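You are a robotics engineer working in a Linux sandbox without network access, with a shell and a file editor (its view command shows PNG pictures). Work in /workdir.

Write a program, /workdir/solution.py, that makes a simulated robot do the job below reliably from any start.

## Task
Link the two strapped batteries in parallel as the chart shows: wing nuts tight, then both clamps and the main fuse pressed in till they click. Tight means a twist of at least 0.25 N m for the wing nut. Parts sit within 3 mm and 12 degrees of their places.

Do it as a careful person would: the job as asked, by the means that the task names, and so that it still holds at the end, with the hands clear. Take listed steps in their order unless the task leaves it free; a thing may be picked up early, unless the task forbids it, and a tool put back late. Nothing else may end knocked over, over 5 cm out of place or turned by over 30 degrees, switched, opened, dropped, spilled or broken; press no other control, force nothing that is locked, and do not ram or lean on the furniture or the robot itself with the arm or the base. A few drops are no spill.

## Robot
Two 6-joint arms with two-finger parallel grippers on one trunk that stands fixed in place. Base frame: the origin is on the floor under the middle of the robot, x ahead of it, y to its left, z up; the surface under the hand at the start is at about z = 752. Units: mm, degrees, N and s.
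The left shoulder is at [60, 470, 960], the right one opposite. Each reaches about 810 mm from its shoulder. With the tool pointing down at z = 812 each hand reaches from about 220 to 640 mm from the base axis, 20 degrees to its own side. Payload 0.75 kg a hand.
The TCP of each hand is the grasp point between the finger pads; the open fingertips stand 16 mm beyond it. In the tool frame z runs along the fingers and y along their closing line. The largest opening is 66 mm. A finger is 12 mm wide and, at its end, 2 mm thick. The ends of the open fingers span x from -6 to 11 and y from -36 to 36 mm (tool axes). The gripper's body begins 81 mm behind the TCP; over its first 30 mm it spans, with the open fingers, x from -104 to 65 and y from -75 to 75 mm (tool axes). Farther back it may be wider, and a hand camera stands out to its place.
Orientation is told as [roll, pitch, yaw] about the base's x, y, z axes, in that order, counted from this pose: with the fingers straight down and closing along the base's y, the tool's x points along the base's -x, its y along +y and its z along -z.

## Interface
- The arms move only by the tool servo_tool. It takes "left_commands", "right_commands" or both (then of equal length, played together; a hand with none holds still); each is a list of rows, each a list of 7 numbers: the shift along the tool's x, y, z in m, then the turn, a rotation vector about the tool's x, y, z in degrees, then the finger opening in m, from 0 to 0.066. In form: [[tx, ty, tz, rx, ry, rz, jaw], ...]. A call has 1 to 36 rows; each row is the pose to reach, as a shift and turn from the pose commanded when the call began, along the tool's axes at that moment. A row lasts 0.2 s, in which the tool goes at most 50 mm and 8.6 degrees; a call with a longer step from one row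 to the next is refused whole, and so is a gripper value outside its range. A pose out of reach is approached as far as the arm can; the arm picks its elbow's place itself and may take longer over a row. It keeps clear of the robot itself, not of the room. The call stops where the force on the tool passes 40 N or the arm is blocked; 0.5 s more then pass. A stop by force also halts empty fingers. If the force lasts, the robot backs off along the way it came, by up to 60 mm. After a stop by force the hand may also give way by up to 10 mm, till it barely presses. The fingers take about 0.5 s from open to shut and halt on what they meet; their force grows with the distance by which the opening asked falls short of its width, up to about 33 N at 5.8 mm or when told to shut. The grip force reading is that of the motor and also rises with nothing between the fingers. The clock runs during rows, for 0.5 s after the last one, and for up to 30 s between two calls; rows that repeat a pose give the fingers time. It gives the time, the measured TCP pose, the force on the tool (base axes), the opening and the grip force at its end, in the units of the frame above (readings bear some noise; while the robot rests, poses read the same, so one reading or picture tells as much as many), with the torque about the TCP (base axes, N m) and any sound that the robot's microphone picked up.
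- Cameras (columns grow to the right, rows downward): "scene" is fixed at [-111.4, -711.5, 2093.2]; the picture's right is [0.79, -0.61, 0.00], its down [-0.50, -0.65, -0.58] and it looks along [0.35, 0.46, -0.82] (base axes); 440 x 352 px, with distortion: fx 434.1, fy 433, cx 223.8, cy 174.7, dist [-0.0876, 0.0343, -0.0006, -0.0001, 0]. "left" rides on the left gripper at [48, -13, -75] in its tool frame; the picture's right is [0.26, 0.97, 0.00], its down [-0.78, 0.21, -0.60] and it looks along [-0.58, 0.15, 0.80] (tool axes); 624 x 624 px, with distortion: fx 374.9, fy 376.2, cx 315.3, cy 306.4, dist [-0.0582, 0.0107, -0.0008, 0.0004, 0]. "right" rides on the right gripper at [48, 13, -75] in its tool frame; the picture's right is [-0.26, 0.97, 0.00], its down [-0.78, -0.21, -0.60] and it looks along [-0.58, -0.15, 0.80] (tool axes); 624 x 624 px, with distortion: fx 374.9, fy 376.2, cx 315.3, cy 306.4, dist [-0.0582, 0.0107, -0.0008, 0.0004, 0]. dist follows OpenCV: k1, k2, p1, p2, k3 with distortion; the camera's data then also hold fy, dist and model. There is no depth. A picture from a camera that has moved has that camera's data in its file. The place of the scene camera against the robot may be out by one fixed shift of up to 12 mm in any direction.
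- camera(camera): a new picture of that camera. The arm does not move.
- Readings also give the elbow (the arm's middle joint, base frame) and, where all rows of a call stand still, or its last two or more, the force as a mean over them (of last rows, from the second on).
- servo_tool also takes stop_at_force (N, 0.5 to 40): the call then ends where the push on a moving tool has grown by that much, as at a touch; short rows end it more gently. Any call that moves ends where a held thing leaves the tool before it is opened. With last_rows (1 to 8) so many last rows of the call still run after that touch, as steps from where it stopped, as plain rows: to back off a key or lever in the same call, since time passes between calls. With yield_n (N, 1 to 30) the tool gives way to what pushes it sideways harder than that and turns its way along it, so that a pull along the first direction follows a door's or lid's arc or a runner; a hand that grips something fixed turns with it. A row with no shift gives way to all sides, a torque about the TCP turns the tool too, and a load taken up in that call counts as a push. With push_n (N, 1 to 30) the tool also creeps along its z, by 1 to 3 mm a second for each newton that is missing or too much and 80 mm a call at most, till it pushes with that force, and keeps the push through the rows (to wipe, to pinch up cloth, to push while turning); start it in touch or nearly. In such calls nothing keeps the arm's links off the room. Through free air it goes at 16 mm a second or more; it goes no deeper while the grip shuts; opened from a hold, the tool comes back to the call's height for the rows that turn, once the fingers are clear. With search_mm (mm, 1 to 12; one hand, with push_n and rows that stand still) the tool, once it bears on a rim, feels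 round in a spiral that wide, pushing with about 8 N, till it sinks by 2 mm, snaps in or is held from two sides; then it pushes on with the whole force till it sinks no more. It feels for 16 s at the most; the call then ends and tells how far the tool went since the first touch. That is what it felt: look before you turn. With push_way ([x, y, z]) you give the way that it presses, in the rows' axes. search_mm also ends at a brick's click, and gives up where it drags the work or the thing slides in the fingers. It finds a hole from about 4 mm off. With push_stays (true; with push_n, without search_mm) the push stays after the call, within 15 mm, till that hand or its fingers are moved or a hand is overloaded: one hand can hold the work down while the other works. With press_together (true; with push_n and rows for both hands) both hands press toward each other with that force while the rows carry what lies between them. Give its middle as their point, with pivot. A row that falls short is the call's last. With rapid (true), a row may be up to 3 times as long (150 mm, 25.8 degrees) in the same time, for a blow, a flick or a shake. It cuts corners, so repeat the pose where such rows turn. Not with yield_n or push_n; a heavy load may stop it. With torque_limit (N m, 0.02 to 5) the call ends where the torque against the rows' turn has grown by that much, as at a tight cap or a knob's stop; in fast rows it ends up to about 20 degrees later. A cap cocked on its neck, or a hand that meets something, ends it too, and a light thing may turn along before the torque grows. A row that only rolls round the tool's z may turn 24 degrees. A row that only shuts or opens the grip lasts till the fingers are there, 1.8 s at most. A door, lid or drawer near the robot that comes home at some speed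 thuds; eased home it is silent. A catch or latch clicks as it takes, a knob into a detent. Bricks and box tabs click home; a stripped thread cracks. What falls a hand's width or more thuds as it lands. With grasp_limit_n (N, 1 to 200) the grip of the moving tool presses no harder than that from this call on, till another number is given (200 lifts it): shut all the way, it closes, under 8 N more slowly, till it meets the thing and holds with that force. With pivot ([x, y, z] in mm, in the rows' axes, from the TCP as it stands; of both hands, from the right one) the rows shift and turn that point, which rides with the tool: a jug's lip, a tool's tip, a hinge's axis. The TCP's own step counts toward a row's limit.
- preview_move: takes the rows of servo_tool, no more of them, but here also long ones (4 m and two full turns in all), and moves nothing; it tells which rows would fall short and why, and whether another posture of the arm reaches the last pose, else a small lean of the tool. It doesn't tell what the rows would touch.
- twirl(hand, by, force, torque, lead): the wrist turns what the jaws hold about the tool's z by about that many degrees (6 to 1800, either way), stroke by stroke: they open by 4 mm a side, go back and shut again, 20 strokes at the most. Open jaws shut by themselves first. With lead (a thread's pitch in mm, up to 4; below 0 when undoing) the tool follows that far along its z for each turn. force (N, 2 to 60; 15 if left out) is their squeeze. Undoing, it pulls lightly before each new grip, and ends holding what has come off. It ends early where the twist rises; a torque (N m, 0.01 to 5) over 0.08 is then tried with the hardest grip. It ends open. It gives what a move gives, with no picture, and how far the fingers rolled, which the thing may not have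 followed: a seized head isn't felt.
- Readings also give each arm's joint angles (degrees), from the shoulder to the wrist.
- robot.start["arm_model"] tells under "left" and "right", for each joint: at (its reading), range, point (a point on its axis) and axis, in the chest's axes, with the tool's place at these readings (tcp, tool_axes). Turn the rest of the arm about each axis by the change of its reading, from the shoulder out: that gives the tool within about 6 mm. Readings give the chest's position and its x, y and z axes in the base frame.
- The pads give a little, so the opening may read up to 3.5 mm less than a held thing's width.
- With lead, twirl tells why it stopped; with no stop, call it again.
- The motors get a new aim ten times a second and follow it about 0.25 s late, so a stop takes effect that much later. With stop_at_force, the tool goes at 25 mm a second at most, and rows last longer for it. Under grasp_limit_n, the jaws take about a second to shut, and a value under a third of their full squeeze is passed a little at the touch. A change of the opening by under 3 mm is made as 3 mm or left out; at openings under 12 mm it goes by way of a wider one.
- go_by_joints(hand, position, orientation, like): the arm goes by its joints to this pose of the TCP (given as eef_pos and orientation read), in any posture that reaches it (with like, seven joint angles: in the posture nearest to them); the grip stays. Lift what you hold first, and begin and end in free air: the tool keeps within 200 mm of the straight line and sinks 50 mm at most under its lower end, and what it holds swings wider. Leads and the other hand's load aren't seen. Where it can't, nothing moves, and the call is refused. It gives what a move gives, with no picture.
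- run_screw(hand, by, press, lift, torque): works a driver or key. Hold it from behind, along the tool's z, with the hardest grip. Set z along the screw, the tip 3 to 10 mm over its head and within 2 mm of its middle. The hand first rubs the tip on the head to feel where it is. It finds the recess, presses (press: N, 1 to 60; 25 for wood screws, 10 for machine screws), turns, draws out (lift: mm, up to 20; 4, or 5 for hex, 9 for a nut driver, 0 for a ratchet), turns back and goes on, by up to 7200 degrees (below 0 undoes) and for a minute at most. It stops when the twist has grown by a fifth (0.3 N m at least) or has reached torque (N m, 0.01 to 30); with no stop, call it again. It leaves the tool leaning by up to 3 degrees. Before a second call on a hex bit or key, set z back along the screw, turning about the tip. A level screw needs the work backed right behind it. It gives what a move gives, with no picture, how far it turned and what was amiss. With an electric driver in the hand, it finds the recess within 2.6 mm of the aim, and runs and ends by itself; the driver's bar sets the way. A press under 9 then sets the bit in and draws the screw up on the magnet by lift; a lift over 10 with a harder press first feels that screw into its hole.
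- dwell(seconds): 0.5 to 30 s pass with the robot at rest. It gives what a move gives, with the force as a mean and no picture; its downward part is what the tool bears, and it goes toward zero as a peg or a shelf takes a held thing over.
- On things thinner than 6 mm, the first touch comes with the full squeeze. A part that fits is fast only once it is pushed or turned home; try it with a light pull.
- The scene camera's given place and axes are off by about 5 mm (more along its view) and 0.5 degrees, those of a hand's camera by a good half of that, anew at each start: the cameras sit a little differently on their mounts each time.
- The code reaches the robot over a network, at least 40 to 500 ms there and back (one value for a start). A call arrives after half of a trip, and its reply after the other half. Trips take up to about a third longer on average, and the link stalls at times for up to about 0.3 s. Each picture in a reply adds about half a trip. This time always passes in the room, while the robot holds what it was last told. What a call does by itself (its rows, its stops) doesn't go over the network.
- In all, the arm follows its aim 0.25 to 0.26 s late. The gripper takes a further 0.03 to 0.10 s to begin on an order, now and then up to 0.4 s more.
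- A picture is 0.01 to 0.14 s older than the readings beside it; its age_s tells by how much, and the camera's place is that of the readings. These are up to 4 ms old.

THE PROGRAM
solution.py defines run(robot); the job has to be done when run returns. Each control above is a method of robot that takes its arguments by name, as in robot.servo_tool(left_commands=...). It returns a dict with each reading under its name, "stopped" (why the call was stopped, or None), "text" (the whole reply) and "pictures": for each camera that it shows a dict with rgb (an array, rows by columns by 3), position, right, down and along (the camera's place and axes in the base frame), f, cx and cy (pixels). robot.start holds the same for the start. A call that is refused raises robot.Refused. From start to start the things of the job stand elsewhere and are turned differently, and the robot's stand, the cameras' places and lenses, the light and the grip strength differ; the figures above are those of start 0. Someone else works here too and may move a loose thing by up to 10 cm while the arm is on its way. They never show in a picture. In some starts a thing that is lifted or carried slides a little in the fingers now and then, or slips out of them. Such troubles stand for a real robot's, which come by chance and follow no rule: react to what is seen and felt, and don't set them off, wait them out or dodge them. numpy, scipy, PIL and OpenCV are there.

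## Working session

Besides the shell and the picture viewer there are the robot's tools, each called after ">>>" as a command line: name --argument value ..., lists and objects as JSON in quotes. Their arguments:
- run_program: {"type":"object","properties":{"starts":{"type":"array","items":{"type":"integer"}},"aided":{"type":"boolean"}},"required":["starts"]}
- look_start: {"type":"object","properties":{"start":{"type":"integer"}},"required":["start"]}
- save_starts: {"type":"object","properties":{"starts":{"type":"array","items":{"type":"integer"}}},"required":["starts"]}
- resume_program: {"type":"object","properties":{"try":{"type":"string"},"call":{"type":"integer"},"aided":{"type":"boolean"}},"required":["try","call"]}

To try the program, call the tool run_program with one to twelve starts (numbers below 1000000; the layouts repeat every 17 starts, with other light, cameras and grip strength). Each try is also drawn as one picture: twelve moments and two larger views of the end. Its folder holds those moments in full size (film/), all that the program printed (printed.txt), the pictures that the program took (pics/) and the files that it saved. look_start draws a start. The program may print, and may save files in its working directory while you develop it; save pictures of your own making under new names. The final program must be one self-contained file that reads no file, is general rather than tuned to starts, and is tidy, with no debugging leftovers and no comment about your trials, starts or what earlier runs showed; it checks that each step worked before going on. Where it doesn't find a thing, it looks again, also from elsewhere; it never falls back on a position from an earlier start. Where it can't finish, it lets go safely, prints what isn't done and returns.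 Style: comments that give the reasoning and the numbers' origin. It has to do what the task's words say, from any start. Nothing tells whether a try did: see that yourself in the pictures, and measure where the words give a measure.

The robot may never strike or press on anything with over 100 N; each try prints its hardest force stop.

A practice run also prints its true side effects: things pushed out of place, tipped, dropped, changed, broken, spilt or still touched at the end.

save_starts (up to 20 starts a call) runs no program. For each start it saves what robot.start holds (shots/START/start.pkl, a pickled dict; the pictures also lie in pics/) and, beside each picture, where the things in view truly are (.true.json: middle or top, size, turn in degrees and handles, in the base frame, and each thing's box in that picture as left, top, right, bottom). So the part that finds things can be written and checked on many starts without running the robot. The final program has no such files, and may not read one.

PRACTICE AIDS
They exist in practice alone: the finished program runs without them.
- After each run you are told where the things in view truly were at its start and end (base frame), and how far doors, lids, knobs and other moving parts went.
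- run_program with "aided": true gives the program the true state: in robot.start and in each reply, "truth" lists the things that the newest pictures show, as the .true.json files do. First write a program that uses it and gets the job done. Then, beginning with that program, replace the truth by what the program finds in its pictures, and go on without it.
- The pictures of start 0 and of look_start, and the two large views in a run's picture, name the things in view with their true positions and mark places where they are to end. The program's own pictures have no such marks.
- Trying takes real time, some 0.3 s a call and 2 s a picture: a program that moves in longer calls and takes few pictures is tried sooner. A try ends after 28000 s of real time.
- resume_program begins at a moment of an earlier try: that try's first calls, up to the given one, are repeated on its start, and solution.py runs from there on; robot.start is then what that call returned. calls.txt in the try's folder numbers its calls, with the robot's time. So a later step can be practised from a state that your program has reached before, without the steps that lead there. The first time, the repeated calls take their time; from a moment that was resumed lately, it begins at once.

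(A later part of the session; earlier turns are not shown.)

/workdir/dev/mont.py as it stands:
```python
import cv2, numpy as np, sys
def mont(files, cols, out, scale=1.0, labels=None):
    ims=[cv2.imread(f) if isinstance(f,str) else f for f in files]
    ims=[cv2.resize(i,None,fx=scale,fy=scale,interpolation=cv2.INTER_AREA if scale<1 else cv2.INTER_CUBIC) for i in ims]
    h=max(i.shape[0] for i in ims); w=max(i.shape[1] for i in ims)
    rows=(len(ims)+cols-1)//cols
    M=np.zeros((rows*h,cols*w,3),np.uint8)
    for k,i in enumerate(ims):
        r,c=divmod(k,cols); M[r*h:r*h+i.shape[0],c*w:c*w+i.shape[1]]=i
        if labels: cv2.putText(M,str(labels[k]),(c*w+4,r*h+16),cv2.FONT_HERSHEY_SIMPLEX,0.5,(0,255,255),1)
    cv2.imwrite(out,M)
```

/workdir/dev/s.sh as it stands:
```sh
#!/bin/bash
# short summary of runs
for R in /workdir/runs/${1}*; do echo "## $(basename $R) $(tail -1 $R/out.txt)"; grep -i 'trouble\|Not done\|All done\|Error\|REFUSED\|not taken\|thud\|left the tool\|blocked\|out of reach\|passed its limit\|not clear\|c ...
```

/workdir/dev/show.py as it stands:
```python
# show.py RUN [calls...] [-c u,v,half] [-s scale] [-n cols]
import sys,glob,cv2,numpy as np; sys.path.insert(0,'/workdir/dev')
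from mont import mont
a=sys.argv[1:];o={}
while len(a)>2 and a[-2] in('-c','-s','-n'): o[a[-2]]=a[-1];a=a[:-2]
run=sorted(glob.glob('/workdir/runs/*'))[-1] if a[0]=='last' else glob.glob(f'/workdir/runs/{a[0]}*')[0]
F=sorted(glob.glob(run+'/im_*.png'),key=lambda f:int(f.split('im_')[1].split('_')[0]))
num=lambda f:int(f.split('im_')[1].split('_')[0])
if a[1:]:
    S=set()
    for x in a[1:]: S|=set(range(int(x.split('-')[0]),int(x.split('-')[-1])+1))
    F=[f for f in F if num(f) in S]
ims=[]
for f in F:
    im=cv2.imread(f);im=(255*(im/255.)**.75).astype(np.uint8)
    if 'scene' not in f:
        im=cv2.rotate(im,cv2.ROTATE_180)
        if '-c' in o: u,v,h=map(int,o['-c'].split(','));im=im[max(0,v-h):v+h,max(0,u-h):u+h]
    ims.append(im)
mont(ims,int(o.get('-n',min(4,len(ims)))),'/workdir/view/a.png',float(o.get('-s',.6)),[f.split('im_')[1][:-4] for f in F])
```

>>> run_program --starts '[36,37,38,41,43,44,45,46,47,48,49,50]' --aided true

```text
start 36: the program ran to its end; ended at 1442 s after 1090 calls; force stops 0; side effects: none; picture: runs/050_start36/film.png
truly, at the start (base frame, mm): red ring lug middle [364.0, -407.0, 746.0], turned -104.0 degrees; red ring lug middle [404.0, -566.0, 746.0], turned 132.0 degrees; black ring lug middle [324.0, 412.0, 746.0], turned -53.0 degrees; black ring lug middle [350.0, 251.0, 746.0], turned 71.0 degrees; wing nut middle [431.0, -415.0, 751.0], turned 30.0 degrees; wing nut middle [289.0, -345.0, 751.0], turned 38.0 degrees; red push-on clamp middle [634.0, -577.0, 752.0], turned -180.0 degrees; wing nut middle [482.0, 190.0, 751.0], turned -2.0 degrees; wing nut middle [409.0, 189.0, 751.0], turned -13.0 degrees; black push-on clamp middle [620.0, 457.0, 752.0], turned -8.0 degrees; main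 fuse middle [568.0, 318.0, 759.0], turned -5.0 degrees; red link middle [359.0, -493.0, 745.0]; black link middle [362.0, 336.0, 745.0]
truly, at the end (base frame, mm): red ring lug middle [326.0, 2.0, 929.0], turned -117.0 degrees; red ring lug middle [327.0, -162.0, 929.0], turned 117.0 degrees; black ring lug middle [615.0, 1.0, 929.0], turned -62.0 degrees; black ring lug middle [615.0, -163.0, 929.0], turned 62.0 degrees; red push-on clamp middle [395.0, -194.0, 935.0], turned -89.0 degrees; wing nut middle [335.0, 20.0, 937.0], turned -178.0 degrees; wing nut middle [605.0, 20.0, 937.0], turned 33.0 degrees; black push-on clamp middle [545.0, 34.0, 935.0], turned -91.0 degrees; main fuse middle [675.0, -394.0, 779.0], turned 90.0 degrees; red feed middle [468.0, -344.0, 818.0]; red link middle [301.0, -80.0, 928.0]; black feed middle [539.0, 188.0, 841.0]; fuse rest middle [568.0, 316.0, 746.0], turned -5.0 degrees

start 37: the program ran to its end; ended at 1435 s after 1014 calls; force stops 0; side effects: none; picture: runs/050_start37/film.png
truly, at the start (base frame, mm): red ring lug middle [303.0, -359.0, 746.0], turned -119.0 degrees; red ring lug middle [299.0, -522.0, 746.0], turned 116.0 degrees; black ring lug middle [354.0, 440.0, 746.0], turned -64.0 degrees; black ring lug middle [349.0, 277.0, 746.0], turned 60.0 degrees; wing nut middle [435.0, -404.0, 751.0], turned -18.0 degrees; wing nut middle [482.0, -343.0, 751.0], turned 18.0 degrees; red push-on clamp middle [674.0, -619.0, 752.0], turned -176.0 degrees; wing nut middle [402.0, 182.0, 751.0], turned -1.0 degrees; wing nut middle [317.0, 214.0, 751.0], turned 18.0 degrees; black push-on clamp middle [648.0, 418.0, 752.0], turned 3.0 degrees; main fuse middle [608.0, 357.0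, 759.0], turned 4.0 degrees; red link middle [275.0, -440.0, 745.0]
truly, at the end (base frame, mm): red ring lug middle [326.0, 2.0, 929.0], turned -117.0 degrees; red ring lug middle [326.0, -162.0, 929.0], turned 118.0 degrees; black ring lug middle [614.0, -162.0, 929.0], turned 62.0 degrees; wing nut middle [605.0, -180.0, 937.0], turned -86.0 degrees; red push-on clamp middle [396.0, -194.0, 935.0], turned -88.0 degrees; wing nut middle [335.0, 20.0, 937.0], turned 4.0 degrees; black push-on clamp middle [545.0, 34.0, 935.0], turned -90.0 degrees; main fuse middle [675.0, -394.0, 779.0], turned -90.0 degrees; red feed middle [469.0, -352.0, 820.0]; red link middle [301.0, -80.0, 928.0]; black feed middle [544.0, 189.0, 841.0]; fuse rest middle [608.0, 355.0, 746.0], turned 4.0 degrees

start 38: the program ran to its end; ended at 603 s after 387 calls; force stops 0; side effects: none; picture: runs/050_start38/film.png
truly, at the start (base frame, mm): red ring lug middle [371.0, -254.0, 746.0], turned -123.0 degrees; red ring lug middle [357.0, -417.0, 746.0], turned 113.0 degrees; black ring lug middle [352.0, 489.0, 746.0], turned -61.0 degrees; black ring lug middle [354.0, 325.0, 746.0], turned 63.0 degrees; wing nut middle [471.0, -232.0, 751.0], turned -17.0 degrees; wing nut middle [532.0, -206.0, 751.0], turned 19.0 degrees; red push-on clamp middle [708.0, -446.0, 752.0], turned -174.0 degrees; wing nut middle [462.0, 331.0, 751.0], turned 15.0 degrees; wing nut middle [433.0, 444.0, 751.0], turned -8.0 degrees; main fuse middle [626.0, 444.0, 759.0], turned 3.0 degrees; black link middle [379.0, 407.0, 745.0]; red link middle [338.0, -333.0, 745.0]
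truly, at the end (base frame, mm): red ring lug middle [375.0, 152.0, 929.0], turned -118.0 degrees; red ring lug middle [375.0, -11.0, 929.0], turned 117.0 degrees; black ring lug middle [665.0, 151.0, 929.0], turned -61.0 degrees; black ring lug middle [678.0, -14.0, 928.0], turned 69.0 degrees; wing nut middle [471.0, -232.0, 751.0], turned -17.0 degrees; red push-on clamp middle [708.0, -446.0, 752.0], turned -174.0 degrees; wing nut middle [433.0, 444.0, 751.0], turned -8.0 degrees; black push-on clamp middle [702.0, 568.0, 752.0], turned 5.0 degrees; red link middle [350.0, 71.0, 924.0]; black feed middle [595.0, 467.0, 745.0]; red feed middle [583.0, -342.0, 745.0]

start 41: the program ran to its end; ended at 1547 s after 961 calls; force stops 0; side effects: none; picture: runs/050_start41/film.png
truly, at the start (base frame, mm): red ring lug middle [271.0, -277.0, 746.0], turned -107.0 degrees; red ring lug middle [302.0, -438.0, 746.0], turned 129.0 degrees; black ring lug middle [258.0, 510.0, 746.0], turned -53.0 degrees; black ring lug middle [282.0, 349.0, 746.0], turned 71.0 degrees; wing nut middle [353.0, -237.0, 751.0], turned -18.0 degrees; wing nut middle [341.0, -288.0, 751.0], turned -15.0 degrees; red push-on clamp middle [620.0, -440.0, 752.0], turned 178.0 degrees; wing nut middle [340.0, 327.0, 751.0], turned -13.0 degrees; black push-on clamp middle [620.0, 562.0, 752.0], turned 1.0 degrees; main fuse middle [566.0, 501.0, 759.0], turned 3.0 degrees; black link middle [295.0, 433.0, 745.0]; red link middle [262.0, -362.0, 745.0]
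truly, at the end (base frame, mm): red ring lug middle [276.0, 152.0, 929.0], turned -117.0 degrees; red ring lug middle [277.0, -12.0, 929.0], turned 117.0 degrees; black ring lug middle [564.0, 152.0, 929.0], turned -63.0 degrees; black ring lug middle [564.0, -12.0, 929.0], turned 62.0 degrees; wing nut middle [285.0, -30.0, 937.0], turned -51.0 degrees; wing nut middle [555.0, -30.0, 937.0], turned 109.0 degrees; red push-on clamp middle [345.0, -44.0, 935.0], turned -90.0 degrees; wing nut middle [285.0, 170.0, 937.0], turned 169.0 degrees; wing nut middle [555.0, 170.0, 937.0], turned -152.0 degrees; black push-on clamp middle [495.0, 184.0, 935.0], turned -91.0 degrees; main fuse middle [625.0, -244.0, 779.0], turned -90.0 degrees; black feed middle [498.0, 342.0, 842.0]; red feed middle [420.0, -198.0, 818.0]; red link middle [251.0, 70.0, 928.0]; fuse rest middle [566.0, 500.0, 746.0], turned 3.0 degrees

start 43: the program ran to its end; ended at 1546 s after 1041 calls; force stops 0; side effects: none; picture: runs/050_start43/film.png
truly, at the start (base frame, mm): red ring lug middle [283.0, -250.0, 746.0], turned -123.0 degrees; red ring lug middle [269.0, -413.0, 746.0], turned 113.0 degrees; black ring lug middle [273.0, 515.0, 746.0], turned -67.0 degrees; black ring lug middle [260.0, 352.0, 746.0], turned 57.0 degrees; wing nut middle [346.0, -251.0, 751.0], turned 5.0 degrees; wing nut middle [464.0, -189.0, 751.0], turned -18.0 degrees; red push-on clamp middle [607.0, -436.0, 752.0], turned -176.0 degrees; wing nut middle [371.0, 344.0, 751.0], turned 14.0 degrees; wing nut middle [419.0, 396.0, 751.0], turned -8.0 degrees; black push-on clamp middle [597.0, 587.0, 752.0], turned -3.0 degrees; main fuse middle [560.0, 477.0, 759.0], turned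 4.0 degrees; red link middle [251.0, -329.0, 745.0]; black link middle [292.0, 431.0, 745.0]
truly, at the end (base frame, mm): red ring lug middle [277.0, 152.0, 929.0], turned -114.0 degrees; red ring lug middle [276.0, -12.0, 929.0], turned 118.0 degrees; black ring lug middle [564.0, 151.0, 929.0], turned -63.0 degrees; black ring lug middle [564.0, -12.0, 929.0], turned 62.0 degrees; wing nut middle [555.0, -30.0, 937.0], turned -66.0 degrees; wing nut middle [285.0, -30.0, 937.0], turned -54.0 degrees; red push-on clamp middle [345.0, -44.0, 935.0], turned -90.0 degrees; wing nut middle [555.0, 170.0, 937.0], turned 33.0 degrees; wing nut middle [285.0, 170.0, 937.0], turned -170.0 degrees; black push-on clamp middle [495.0, 184.0, 935.0], turned -90.0 degrees; main fuse middle [625.0, -244.0, 779.0], turned -90.0 degrees; black feed middle [493.0, 341.0, 841.0]; red feed middle [418.0, -195.0, 816.0]; fuse rest middle [560.0, 477.0, 746.0], turned 4.0 degrees; red link middle [252.0, 69.0, 928.0]

start 44: the program ran to its end; ended at 1710 s after 981 calls; force stops 0; side effects: none; picture: runs/050_start44/film.png
truly, at the start (base frame, mm): red ring lug middle [366.0, -229.0, 746.0], turned -102.0 degrees; red ring lug middle [410.0, -386.0, 746.0], turned 133.0 degrees; black ring lug middle [319.0, 562.0, 746.0], turned -49.0 degrees; black ring lug middle [355.0, 402.0, 746.0], turned 75.0 degrees; wing nut middle [310.0, -131.0, 751.0], turned 24.0 degrees; wing nut middle [518.0, -154.0, 751.0], turned 48.0 degrees; red push-on clamp middle [666.0, -359.0, 752.0], turned -172.0 degrees; wing nut middle [453.0, 360.0, 751.0], turned 18.0 degrees; wing nut middle [426.0, 440.0, 751.0], turned -4.0 degrees; black push-on clamp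 middle [623.0, 625.0, 752.0], turned 3.0 degrees; main fuse middle [553.0, 396.0, 759.0], turned 15.0 degrees; black link middle [362.0, 488.0, 745.0]; fuse rest middle [554.0, 395.0, 746.0], turned 15.0 degrees; red link middle [363.0, -314.0, 745.0]; black feed middle [532.0, 517.0, 745.0]
truly, at the end (base frame, mm): red ring lug middle [326.0, 201.0, 929.0], turned -118.0 degrees; red ring lug middle [325.0, 38.0, 929.0], turned 118.0 degrees; black ring lug middle [614.0, 202.0, 929.0], turned -62.0 degrees; black ring lug middle [614.0, 38.0, 929.0], turned 62.0 degrees; wing nut middle [335.0, 20.0, 937.0], turned -15.0 degrees; red push-on clamp middle [395.0, 6.0, 935.0], turned -89.0 degrees; wing nut middle [605.0, 220.0, 937.0], turned 39.0 degrees; black push-on clamp middle [545.0, 234.0, 935.0], turned -90.0 degrees; main fuse middle [675.0, -194.0, 779.0], turned -90.0 degrees; black feed middle [545.0, 388.0, 837.0]; red link middle [300.0, 120.0, 928.0]; fuse rest middle [554.0, 394.0, 746.0], turned 15.0 degrees; red feed middle [471.0, -148.0, 820.0]

start 45: the program ran to its end; ended at 1524 s after 1077 calls; force stops 0; side effects: none; picture: runs/050_start45/film.png
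truly, at the start (base frame, mm): red ring lug middle [316.0, -365.0, 746.0], turned -113.0 degrees; red ring lug middle [331.0, -527.0, 746.0], turned 123.0 degrees; black ring lug middle [391.0, 412.0, 746.0], turned -86.0 degrees; black ring lug middle [326.0, 262.0, 746.0], turned 39.0 degrees; wing nut middle [436.0, -362.0, 751.0], turned -28.0 degrees; wing nut middle [532.0, -468.0, 751.0], turned 22.0 degrees; red push-on clamp middle [676.0, -544.0, 752.0], turned 174.0 degrees; wing nut middle [290.0, 196.0, 751.0], turned -27.0 degrees; wing nut middle [348.0, 169.0, 751.0], turned 45.0 degrees; black push-on clamp middle [619.0, 450.0, 752.0], turned 6.0 degrees; main fuse middle [608.0, 349.0, 759.0], turned 1.0 degrees; black link middle [382.0, 326.0, 745.0]
truly, at the end (base frame, mm): red ring lug middle [326.0, 2.0, 929.0], turned -117.0 degrees; black ring lug middle [615.0, 2.0, 929.0], turned -59.0 degrees; black ring lug middle [614.0, -162.0, 929.0], turned 62.0 degrees; wing nut middle [605.0, -180.0, 937.0], turned -87.0 degrees; red push-on clamp middle [396.0, -194.0, 935.0], turned -86.0 degrees; wing nut middle [605.0, 20.0, 937.0], turned 29.0 degrees; wing nut middle [335.0, 20.0, 937.0], turned -2.0 degrees; black push-on clamp middle [545.0, 34.0, 935.0], turned -90.0 degrees; main fuse middle [675.0, -395.0, 779.0], turned -90.0 degrees; red feed middle [479.0, -351.0, 825.0]; red link middle [301.0, -80.0, 928.0]; black feed middle [541.0, 189.0, 840.0]; fuse rest middle [607.0, 348.0, 746.0], turned 1.0 degrees

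start 46: the program ran to its end; ended at 1873 s after 1087 calls; force stops 5, the hardest at 40 N; side effects: none; picture: runs/050_start46/film.png
truly, at the start (base frame, mm): red ring lug middle [298.0, -245.0, 746.0], turned -109.0 degrees; red ring lug middle [324.0, -406.0, 746.0], turned 127.0 degrees; black ring lug middle [324.0, 440.0, 746.0], turned -58.0 degrees; black ring lug middle [335.0, 277.0, 746.0], turned 66.0 degrees; wing nut middle [530.0, -317.0, 751.0], turned 6.0 degrees; wing nut middle [490.0, -239.0, 751.0], turned -19.0 degrees; red push-on clamp middle [678.0, -480.0, 752.0], turned -175.0 degrees; wing nut middle [433.0, 329.0, 751.0], turned 26.0 degrees; wing nut middle [533.0, 439.0, 751.0], turned -20.0 degrees; black push-on clamp middle [615.0, 487.0, 752.0], turned -2.0 degrees; main fuse middle [564.0, 285.0, 759.0], turned 5.0 degrees; red link middle [286.0, -329.0, 745.0]; black link middle [355.0, 360.0, 745.0]
truly, at the end (base frame, mm): red ring lug middle [329.0, 101.0, 929.0], turned -109.0 degrees; red ring lug middle [326.0, -62.0, 929.0], turned 117.0 degrees; black ring lug middle [614.0, 102.0, 929.0], turned -63.0 degrees; black ring lug middle [614.0, -62.0, 929.0], turned 62.0 degrees; wing nut middle [335.0, -80.0, 937.0], turned -70.0 degrees; wing nut middle [605.0, -80.0, 937.0], turned -70.0 degrees; red push-on clamp middle [395.0, -94.0, 935.0], turned -89.0 degrees; wing nut middle [335.0, 120.0, 937.0], turned -177.0 degrees; wing nut middle [605.0, 120.0, 937.0], turned 18.0 degrees; black push-on clamp middle [545.0, 134.0, 935.0], turned -90.0 degrees; main fuse middle [675.0, -294.0, 779.0], turned 90.0 degrees; red feed middle [470.0, -248.0, 818.0]; black feed middle [540.0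, 272.0, 835.0]; fuse rest middle [564.0, 283.0, 746.0], turned 5.0 degrees; red link middle [305.0, 18.0, 927.0]

start 47: the program ran to its end; ended at 1489 s after 936 calls; force stops 0; side effects: none; picture: runs/050_start47/film.png
truly, at the start (base frame, mm): red ring lug middle [296.0, -269.0, 746.0], turned -120.0 degrees; red ring lug middle [291.0, -432.0, 746.0], turned 116.0 degrees; black ring lug middle [362.0, 480.0, 746.0], turned -77.0 degrees; black ring lug middle [321.0, 322.0, 746.0], turned 47.0 degrees; wing nut middle [524.0, -259.0, 751.0], turned 31.0 degrees; wing nut middle [547.0, -357.0, 751.0], turned 3.0 degrees; red push-on clamp middle [646.0, -479.0, 752.0], turned -179.0 degrees; wing nut middle [390.0, 361.0, 751.0], turned -6.0 degrees; wing nut middle [466.0, 295.0, 751.0], turned -19.0 degrees; main fuse middle [656.0, 441.0, 759.0], turned 5.0 degrees; black link middle [367.0, 394.0, 745.0]; red link middle [268.0, -350.0, 745.0]
truly, at the end (base frame, mm): red ring lug middle [325.0, -62.0, 929.0], turned 118.0 degrees; black ring lug middle [614.0, 102.0, 929.0], turned -62.0 degrees; wing nut middle [335.0, -80.0, 937.0], turned 117.0 degrees; red push-on clamp middle [395.0, -94.0, 935.0], turned -89.0 degrees; wing nut middle [335.0, 120.0, 937.0], turned -180.0 degrees; wing nut middle [605.0, 120.0, 937.0], turned 4.0 degrees; black push-on clamp middle [545.0, 134.0, 935.0], turned -91.0 degrees; main fuse middle [675.0, -294.0, 779.0], turned -90.0 degrees; red feed middle [469.0, -246.0, 818.0]; black feed middle [546.0, 294.0, 842.0]; red link middle [303.0, 19.0, 928.0]

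start 48: the program ran to its end; ended at 2176 s after 1365 calls; force stops 0; side effects: none; picture: runs/050_start48/film.png
truly, at the start (base frame, mm): red ring lug middle [332.0, -189.0, 746.0], turned -106.0 degrees; red ring lug middle [366.0, -349.0, 746.0], turned 130.0 degrees; black ring lug middle [311.0, 579.0, 746.0], turned -52.0 degrees; black ring lug middle [340.0, 418.0, 746.0], turned 72.0 degrees; wing nut middle [389.0, -151.0, 751.0], turned 22.0 degrees; wing nut middle [450.0, -172.0, 751.0], turned 13.0 degrees; red push-on clamp middle [686.0, -364.0, 752.0], turned 174.0 degrees; wing nut middle [480.0, 425.0, 751.0], turned 22.0 degrees; wing nut middle [423.0, 476.0, 751.0], turned -5.0 degrees; black push-on clamp middle [606.0, 629.0, 752.0], turned -6.0 degrees; main fuse middle [569.0, 535.0, 759.0], turned -8.0 degrees; black link middle [351.0, 503.0, 745.0]
truly, at the end (base frame, mm): red ring lug middle [326.0, 202.0, 929.0], turned -117.0 degrees; red ring lug middle [326.0, 38.0, 929.0], turned 117.0 degrees; black ring lug middle [614.0, 202.0, 929.0], turned -63.0 degrees; black ring lug middle [614.0, 38.0, 929.0], turned 62.0 degrees; wing nut middle [605.0, 20.0, 937.0], turned -121.0 degrees; wing nut middle [335.0, 20.0, 937.0], turned -59.0 degrees; red push-on clamp middle [395.0, 6.0, 935.0], turned -88.0 degrees; wing nut middle [335.0, 220.0, 937.0], turned -173.0 degrees; wing nut middle [605.0, 220.0, 937.0], turned -142.0 degrees; black push-on clamp middle [545.0, 234.0, 935.0], turned -89.0 degrees; main fuse middle [827.0, -49.0, 751.0], turned -101.0 degrees; black feed middle [536.0, 382.0, 839.0]; red link middle [301.0, 120.0, 928.0]; red feed middle [476.0, -152.0, 824.0]; fuse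 rest middle [568.0, 533.0, 746.0], turned -7.0 degrees

start 49: the program ran to its end; ended at 1317 s after 829 calls; force stops 0; side effects: none; picture: runs/050_start49/film.png
truly, at the start (base frame, mm): red ring lug middle [384.0, -225.0, 746.0], turned -115.0 degrees; red ring lug middle [393.0, -388.0, 746.0], turned 121.0 degrees; black ring lug middle [349.0, 504.0, 746.0], turned -43.0 degrees; black ring lug middle [403.0, 350.0, 746.0], turned 81.0 degrees; wing nut middle [491.0, -220.0, 751.0], turned -6.0 degrees; wing nut middle [481.0, -293.0, 751.0], turned 47.0 degrees; red push-on clamp middle [723.0, -402.0, 752.0], turned -174.0 degrees; wing nut middle [603.0, 326.0, 751.0], turned 10.0 degrees; wing nut middle [480.0, 374.0, 751.0], turned 47.0 degrees; black push-on clamp middle [697.0, 591.0, 752.0], turned 5.0 degrees; main fuse middle [654.0, 485.0, 759.0], turned -31.0 degrees; black link middle [400.0, 436.0, 745.0]; red link middle [363.0, -308.0, 745.0]
truly, at the end (base frame, mm): red ring lug middle [375.0, 151.0, 929.0], turned -118.0 degrees; red ring lug middle [376.0, -12.0, 929.0], turned 119.0 degrees; black ring lug middle [665.0, 152.0, 929.0], turned -63.0 degrees; black ring lug middle [664.0, -12.0, 929.0], turned 62.0 degrees; wing nut middle [655.0, -30.0, 937.0], turned -76.0 degrees; wing nut middle [857.0, -12.0, 754.0], turned 13.0 degrees; red push-on clamp middle [723.0, -402.0, 752.0], turned -174.0 degrees; black push-on clamp middle [697.0, 591.0, 752.0], turned 5.0 degrees; main fuse middle [654.0, 485.0, 759.0], turned -31.0 degrees; red link middle [349.0, 69.0, 924.0]; red feed middle [587.0, -328.0, 745.0]; black feed middle [595.0, 476.0, 745.0]

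start 50: the program ran to its end; ended at 1418 s after 1040 calls; force stops 0; side effects: none; picture: runs/050_start50/film.png
truly, at the start (base frame, mm): red ring lug middle [290.0, -340.0, 746.0], turned -120.0 degrees; red ring lug middle [284.0, -503.0, 746.0], turned 115.0 degrees; black ring lug middle [337.0, 461.0, 746.0], turned -77.0 degrees; black ring lug middle [294.0, 304.0, 746.0], turned 47.0 degrees; wing nut middle [379.0, -304.0, 751.0], turned -31.0 degrees; wing nut middle [295.0, -418.0, 751.0], turned 30.0 degrees; red push-on clamp middle [621.0, -500.0, 752.0], turned 180.0 degrees; wing nut middle [428.0, 278.0, 751.0], turned -14.0 degrees; wing nut middle [397.0, 334.0, 751.0], turned -5.0 degrees; black push-on clamp middle [553.0, 475.0, 752.0], turned -4.0 degrees; main fuse middle [588.0, 402.0, 759.0], turned 28.0 degrees
truly, at the end (base frame, mm): red ring lug middle [276.0, 52.0, 929.0], turned -117.0 degrees; red ring lug middle [276.0, -112.0, 929.0], turned 117.0 degrees; black ring lug middle [564.0, 52.0, 929.0], turned -63.0 degrees; black ring lug middle [564.0, -112.0, 929.0], turned 62.0 degrees; wing nut middle [285.0, -130.0, 937.0], turned 112.0 degrees; wing nut middle [555.0, -130.0, 937.0], turned 63.0 degrees; red push-on clamp middle [345.0, -144.0, 935.0], turned -88.0 degrees; wing nut middle [285.0, 70.0, 937.0], turned 173.0 degrees; wing nut middle [555.0, 70.0, 937.0], turned 30.0 degrees; black push-on clamp middle [496.0, 84.0, 935.0], turned -95.0 degrees; main fuse middle [625.0, -344.0, 779.0], turned 90.0 degrees; red feed middle [424.0, -300.0, 824.0]; black feed middle [491.0, 233.0, 841.0]; fuse rest middle [588.0, 402.0, 746.0], turned 28.0 degrees; red link middle [251.0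, -30.0, 928.0]
```

```bash
cd /workdir; dev/s.sh 050 150 9
```

```text
## 050_start36 [1090 t1442] real 1961
[898 t1201] Trouble with the black clamp: the black clamp would not go onto its seat.
[1007 t1340]   < servo_tool right hand out of reach, approached as far as the arm can: row 18 (row 18: joint 6 at its end (1 is at the shoulder); shor
[1007 t1344] Trouble with the fuse: the right arm fell short of a pose.
[1008 t1344]   < servo_tool right hand out of reach, approached as far as the arm can: row 3 (row 3: joint 6 at its end (1 is at the shoulder); short 
[1009 t1346]   < servo_tool right hand out of reach, approached as far as the arm can: row 1 (row 1: joint 6 at its end (1 is at the shoulder); short 
[1090 t1442] All done.
## 050_start37 [1014 t1435] real 1869
[1014 t1435] All done.
## 050_start38 [387 t602] real 681
[188 t264] Trouble with the black link: the black lug did not stay on its stud.
[268 t417] Trouble with the black link: the black lug was not picked up.
[291 t459] not taken 29.6
[305 t477] not taken 29.6
[325 t507] not taken 29.2
[329 t512] Trouble with the black link: the free black lug was not picked up.
[352 t554] not taken 30.0
[366 t572] not taken 30.0
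[380 t591] not taken 30.0
## 050_start41 [961 t1547] real 1955
[671 t1080]   < servo_tool left hand out of reach, approached as far as the arm can: row 9 (row 9: the arm can't take that pose from this posture; sho
[961 t1547] All done.
## 050_start43 [1041 t1546] real 1915
[1041 t1546] All done.
## 050_start44 [981 t1710] real 2071
[567 t980]   < servo_tool stopped in row 3 (left hand): the held thing left the tool; the commanded pose is now the measured one
[981 t1710] All done.
## 050_start45 [1077 t1524] real 1939
[1077 t1524] All done.
## 050_start46 [1087 t1873] real 2321
[931 t1608]   < servo_tool left hand out of reach, approached as far as the arm can: row 10 (row 10: the arm is stretched; short by 0.0 mm and 0.0 deg
[949 t1637]   < servo_tool stopped in row 4 (left hand): the force on the tool passed its limit at 40 N (the readings are from after the stop); the co
[950 t1639]   < servo_tool stopped in row 3 (left hand): the force on the tool passed its limit at 40 N (the readings are from after the stop); the co
[951 t1640]   < servo_tool stopped in row 3 (left hand): the force on the tool passed its limit at 40 N (the readings are from after the stop); the co
[952 t1642]   < servo_tool stopped in row 3 (left hand): the force on the tool passed its limit at 40 N (the readings are from after the stop); the co
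[973 t1690]   < servo_tool stopped in row 3 (left hand): the force on the tool passed its limit at 40 N (the readings are from after the stop); the co
[973 t1692] Trouble with the fuse: the left arm was stopped: stopped in row 3 (left hand): the force on the tool passed its limit at 40 N (the reading
[1087 t1873] All done.
## 050_start47 [936 t1489] real 1810
[936 t1489] All done.
## 050_start48 [1365 t2176] real 2697
[1053 t1722]   < servo_tool stopped in row 11 (right hand): the held thing left the tool; the commanded pose is now the measured one
[1053 t1725] Trouble with the fuse: the right arm was stopped: stopped in row 11 (right hand): the held thing left the tool; the commanded pose is now
[1054 t1725]   < servo_tool heard: thud
[1156 t1874] Trouble with the fuse: the fuse was not picked up.
[1259 t2022] Trouble with the fuse: the fuse was not picked up.
[1362 t2170] Trouble with the fuse: the fuse was not picked up.
[1365 t2176] Not done: the fuse.
## 050_start49 [829 t1317] real 1601
[204 t277]   < servo_tool heard: thud | stopped in row 20 (right hand): the held thing left the tool; the commanded pose is now the measured one
[204 t282] Trouble with the nut on the right - stud: the right arm was stopped: stopped in row 20 (right hand): the held thing left the tool; the comm
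[474 t686]   < servo_tool right hand out of reach, approached as far as the arm can: row 6 (row 6: joint 6 at its end (1 is at the shoulder); short by
[474 t688] Trouble with the nut on the right + stud: the right arm fell short of a pose.
[477 t691]   < servo_tool right hand out of reach, approached as far as the arm can: row 4 (row 4: joint 6 at its end (1 is at the shoulder); short by
[477 t692] The right hand is not clear yet: the right arm fell short of a pose.
[631 t967] Trouble with the nut on the right + stud: the fallen nut was not picked up.
[776 t1217]   < servo_tool right hand out of reach, approached as far as the arm can: row 21 (row 21: joint 6 at its end (1 is at the shoulder); short
[776 t1224] Trouble with the nut on the right + stud: the right arm fell short of a pose.
## 050_start50 [1040 t1418] real 1802
[844 t1154] not taken 0.0
[904 t1237] Trouble with the black clamp: the black clamp would not go onto its seat.
[1040 t1418] All done.
```

```bash
cd /workdir; cat dev/c.sh dev/tl.py dev/t11.py; dev/c.sh 050_start49 190 212 200; python dev/t11.py 050_start49 right 199 200 201 202 203 204 205; echo; dev/c.sh 050_start48 1036 1058 200;  python dev/t11.py 050_start48 right 1049 1050 1051 1052 1053 1054 1055; echo; dev/c.sh 050_start44 555 580 200
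```

```text
#!/bin/bash
# c.sh RUN from to [width]
cut -c1-${4:-150} $(ls -d /workdir/runs/$1*|tail -1)/out.txt | awk '{$1=$1};1' | awk -v a=$2 -v b=$3 '{n=substr($1,2)+0} n>=a&&n<=b' | sed 's/array(//g; s/ t[0-9]*\]/]/'
# tl.py RUN NAME calls : truth of things over calls
from harness import *
run=sorted(glob.glob(f'/workdir/runs/{sys.argv[1]}*'))[0];nm=sys.argv[2]
S=set()
for x in sys.argv[3:]: S|=set(range(int(x.split('-')[0]),int(x.split('-')[-1])+1))
for n,name,a,r in records(run+'/log2.pkl'):
    if n in S and name=='camera' and r.get('truth'):
        print(n,a['camera'][0],[(*[int(v) for v in t['centre']],t.get('yaw'),t.get('tilt')) for t in r['truth'] if nm in t['name']])
from harness import *
run=sorted(glob.glob(f'/workdir/runs/{sys.argv[1]}*'))[0];h=sys.argv[2]
S=set()
for x in sys.argv[3:]: S|=set(range(int(x.split('-')[0]),int(x.split('-')[-1])+1))
for n,name,a,r in records(run+'/log2.pkl'):
    if n in S and name!='camera':
        rows=a.get(h+'_commands');l=np.array(rows[-1]) if rows else None
        print(n,name[:5],{k:v for k,v in a.items() if k not in(h+'_commands','push_way')},'' if l is None else (len(rows),(read_pose(r,h)[:3,:3]@l[:3]*1000).round(1).tolist(),round(l[6]*1000)),r[h+'_eef_pos'],r[h+'_contact_force'],r[h+'_gripper_width'],r['stopped'] or '')
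[191] scan wing nut [(0.53, [ 486., -288.])), (0.38, [ 282., -211.])), (0.35, [ 346., -133.]))]
[194] again wing nut 0.53 96 [-0.2 0.5 -3.6 0.1 0.9 12. ]
[197] take 0.6 101.89 [-0.14 -0.72 0.58 0.25 -0.28 1.66]
[199] at grasp [-0.63 0.69 -0.63 0.23 -0.23 0.15] [ 3. 57.8 72.8 48.6 87.7 -136.2] [1. 0.3 0.1]
[204] < servo_tool heard: thud | stopped in row 20 (right hand): the held thing left the tool; the commanded pose is now the measured one
[204] Trouble with the nut on the right - stud: the right arm was stopped: stopped in row 20 (right hand): the held thing left the tool; the commanded pose is now the measured one.
[206] not risen [ 0.96 -0.09 -7.95 -0.11 0.58 0.14] [-0.2 0.8 -2.4]
[208] == the nut on the right - stud
[211] nut on 0.4 69.12 2.85 49.67 (24, 754.0, 49)
199 servo {} (1, [-3.6, -0.1, -2.1], 48) [484.9, -298.1, 768.9] [1.0, 0.3, 0.1] 48.1 
200 servo {} (1, [0.0, -0.0, -0.0], 0) [484.4, -297.3, 768.7] [1.6, 0.0, 1.3] 36.1 
201 servo {} (3, [5.4, -6.0, 33.9], 0) [484.3, -299.8, 792.4] [5.4, 0.4, -2.7] 36.1 
202 dwell {'seconds': 0.5}  [484.0, -299.9, 792.6] [4.9, 0.5, -3.2] 36.1 
204 servo {} (22, [308.5, 13.9, 194.0], 0) [611.8, -80.4, 1005.4] [1.2, 0.7, -0.6] 0.0 stopped in row 20 (right hand): the held thing left the tool; the commanded pose is now the measured one
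205 servo {} (1, [0.0, 0.0, 0.0], 14) [611.1, -81.0, 1004.3] [-4.0, -1.2, -1.5] 14.1 

[1037] laid [-1.15 0.92 -0.79 0.03 -0.02 0.04] [-0.3 0.1 2.6]
[1039] not risen [-1.56 0.39 -8.53 0.74 0.92 0.02] [-3.8 4.9 -1.5]
[1044] again fuse 0.74 78 [-1. 1.2 -2.7 0.3 -0. -0. ]
[1047] take 0.79 83.89 [ 0.06 -0.32 0.83 -0.04 0. 0.01]
[1048] at grasp [-0.65 1.44 0.73 0.41 -0.02 0.17] [ 53.9 41. 55.1 21.4 59.8 -44.9] [-2.4 -2.8 0.6]
[1052] seat [ -0. -25. -0.]
[1053] < servo_tool stopped in row 11 (right hand): the held thing left the tool; the commanded pose is now the measured one
[1053] Trouble with the fuse: the right arm was stopped: stopped in row 11 (right hand): the held thing left the tool; the commanded pose is now the measured one.
[1054] < servo_tool heard: thud
[1056] == the fuse
1049 servo {} (1, [0.0, 0.0, 0.0], 0) [375.6, 70.1, 942.7] [0.2, -0.2, 0.5] 20.7 
1050 servo {} (3, [5.1, -1.2, 42.8], 0) [376.0, 68.9, 966.3] [0.5, 0.9, -2.1] 20.7 
1051 dwell {'seconds': 0.5}  [376.9, 69.8, 967.2] [4.5, 5.7, 0.0] 20.7 
1053 servo {} (26, [323.0, -280.4, -65.7], 0) [524.3, -79.4, 1010.6] [-0.2, -0.5, -0.4] 0.0 stopped in row 11 (right hand): the held thing left the tool; the commanded pose is now the measured one
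1054 servo {} (1, [-0.0, 0.0, 0.0], 14) [524.4, -79.2, 1010.8] [-1.2, -1.0, -0.7] 14.0 
1055 servo {} (4, [-0.1, -8.7, 54.4], 14) [520.7, -85.0, 1051.3] [-0.6, 0.4, -2.7] 14.0 

[555] nut 0.8 145 [ 0.01 0.42 -0.45] h 10.02 a 106.33 true (106, 944.0, 0)
[567] < servo_tool stopped in row 3 (left hand): the held thing left the tool; the commanded pose is now the measured one
```

```bash
cd /workdir; dev/c.sh 050_start38 140 215 170 | grep -v "\] \. "; python dev/tl.py 050_start38 "black ring" 140-200; python dev/show.py 050_start38 165 171 175 179 183 188 -s 0.55 -n 3 2>&1 | tail -1
```

```text
[145] ring [-0.93 0.56 23.23] [ 0.02 -5.32 -0.13] [ 19.1 48.9 44.8 40.8 55.8 -69.3] 579.51
[149] ring [ 1.09 -0.11 9.23] [-0.12 -4.36 -0.88] [ 19.1 50. 45.4 41.5 54.5 -70.3] 578.42
[154] ring left 0.55 64.88 [-0.31 0.49 1.93] 0.0
[158] second -4.3 0.56 61.8 [-20.06 3.6 -3.38 -1.95 2.56 -6.44]
[162] take 0.65 74.95 [ 0.86 1.7 -0.55 -0.58 0.97 0.44]
[163] at grasp [ 0.37 0.52 2.28 0.33 -0.4 0.18] [ 35. 54.9 37.3 18.9 38.7 -27.1] [-0.1 1.4 1.4]
[167] held 0.51 45 [-1.83 -0.3 -0. -0.63 7.66 0.92] 10.7
[170] held 0.64 31 [-2.48 0.5 -1.2 2.05 7.35 -1.13] 10.7
[170] near 0.21 12 [-0.23 -0.9 -3.53]
[170] near 0.5 15 [-2.74 -2.35 -4.19]
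[170] ring [-3.13 2.05 22.54] [-7.41 -7.97 -2.07] [ 30.7 53.1 44.4 51.8 28.4 -72.4] 580.88
[176] held 0.56 28 [-0.19 -0.6 0.38 1.11 -0.56 0.02] 10.7
[176] near 0.19 5 [-0.92 0.13 -2. ]
[176] near 0.15 6 [-1.77 -1.22 -3.17]
[176] ring [-2.54 -0.74 8.83] [ 0.59 -10.84 -0.76] [ 28.8 53.7 49.3 80.2 28.1 -99.7] 573.05
[183] near 0.16 6 [-0.8 -0.02 -2.24]
[183] near 0.16 6 [-2.11 3.14 -2.37]
[183] ring [-0.74 -0.82 8.95] [ 0.41 -11.38 0.7 ] [ 28.6 54.6 47.2 77. 29.5 -96.3] 576.6
[188] ring left 0.31 34.9 [ 3.41 -2.56 1.86] 0.0
[188] Trouble with the black link: the black lug did not stay on its stud.
[191] == the black link
[194] second -4.3 0.45 52.63 [-13.52 -0.19 1.99 1.52 3.72 4.14]
[197] second -20 0.45 53.72 [ 33.75 -14.31 12.92 0.02 3.25 -6.87]
[200] second 8 0.49 58.11 [30.67 0.75 0.57 2.01 3.44 -6.3 ]
[204] second -4.3 0.7 68.22 [28.83 -4.4 -4.09 0.02 9.02 10.34]
[208] scan black lug [(0.46, [630., 679.])), (0.27, [554., 535.])), (0.16, [614., 376.]))]
[211] scan black lug [(0.28, [613., 549.])), (0.28, [544., 399.])), (0.24, [574., 383.]))]
[214] scan black lug [(0.28, [517., 465.])), (0.26, [649., 574.])), (0.19, [583., 381.]))]
141 l [(610, 165, 1060, -71.0, 0), (589, 11, 1016, 52.0, 26)]
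145 l [(660, 152, 952, -71.0, 5), (632, -6, 935, 50.0, 11)]
149 l [(662, 151, 938, -71.0, 4), (634, -9, 931, 51.0, 3)]
154 l [(662, 151, 929, -71.0, 3), (634, -9, 929, 51.0, 3)]
158 r [(662, 151, 929, -71.0, 3), (634, -9, 929, 51.0, 3)]
162 r [(662, 151, 929, -71.0, 3), (634, -9, 929, 51.0, 3)]
167 r [(662, 149, 929, -73.0, 5), (635, -9, 948, 51.0, 16)]
170 r [(663, 151, 933, -68.0, 8), (658, -15, 951, 62.0, 15)]
176 r [(662, 150, 934, -69.0, 11), (660, -17, 944, 64.0, 15)]
183 r [(662, 150, 934, -68.0, 11), (661, -16, 944, 65.0, 14)]
188 r [(665, 151, 929, -61.0, 5), (678, -14, 928, 69.0, 9)]
194 l [(665, 151, 929, -61.0, 5), (678, -14, 928, 69.0, 9)]
197 l [(665, 151, 929, -61.0, 5), (678, -14, 928, 69.0, 9)]
200 l [(665, 151, 929, -61.0, 5), (678, -14, 928, 69.0, 9)]
```

```bash
cd /workdir; python dev/show.py 050_start38 162 170 176 183 188 204 -s 0.75 -n 3 2>&1 | tail -1
```

```text
(no output)
```

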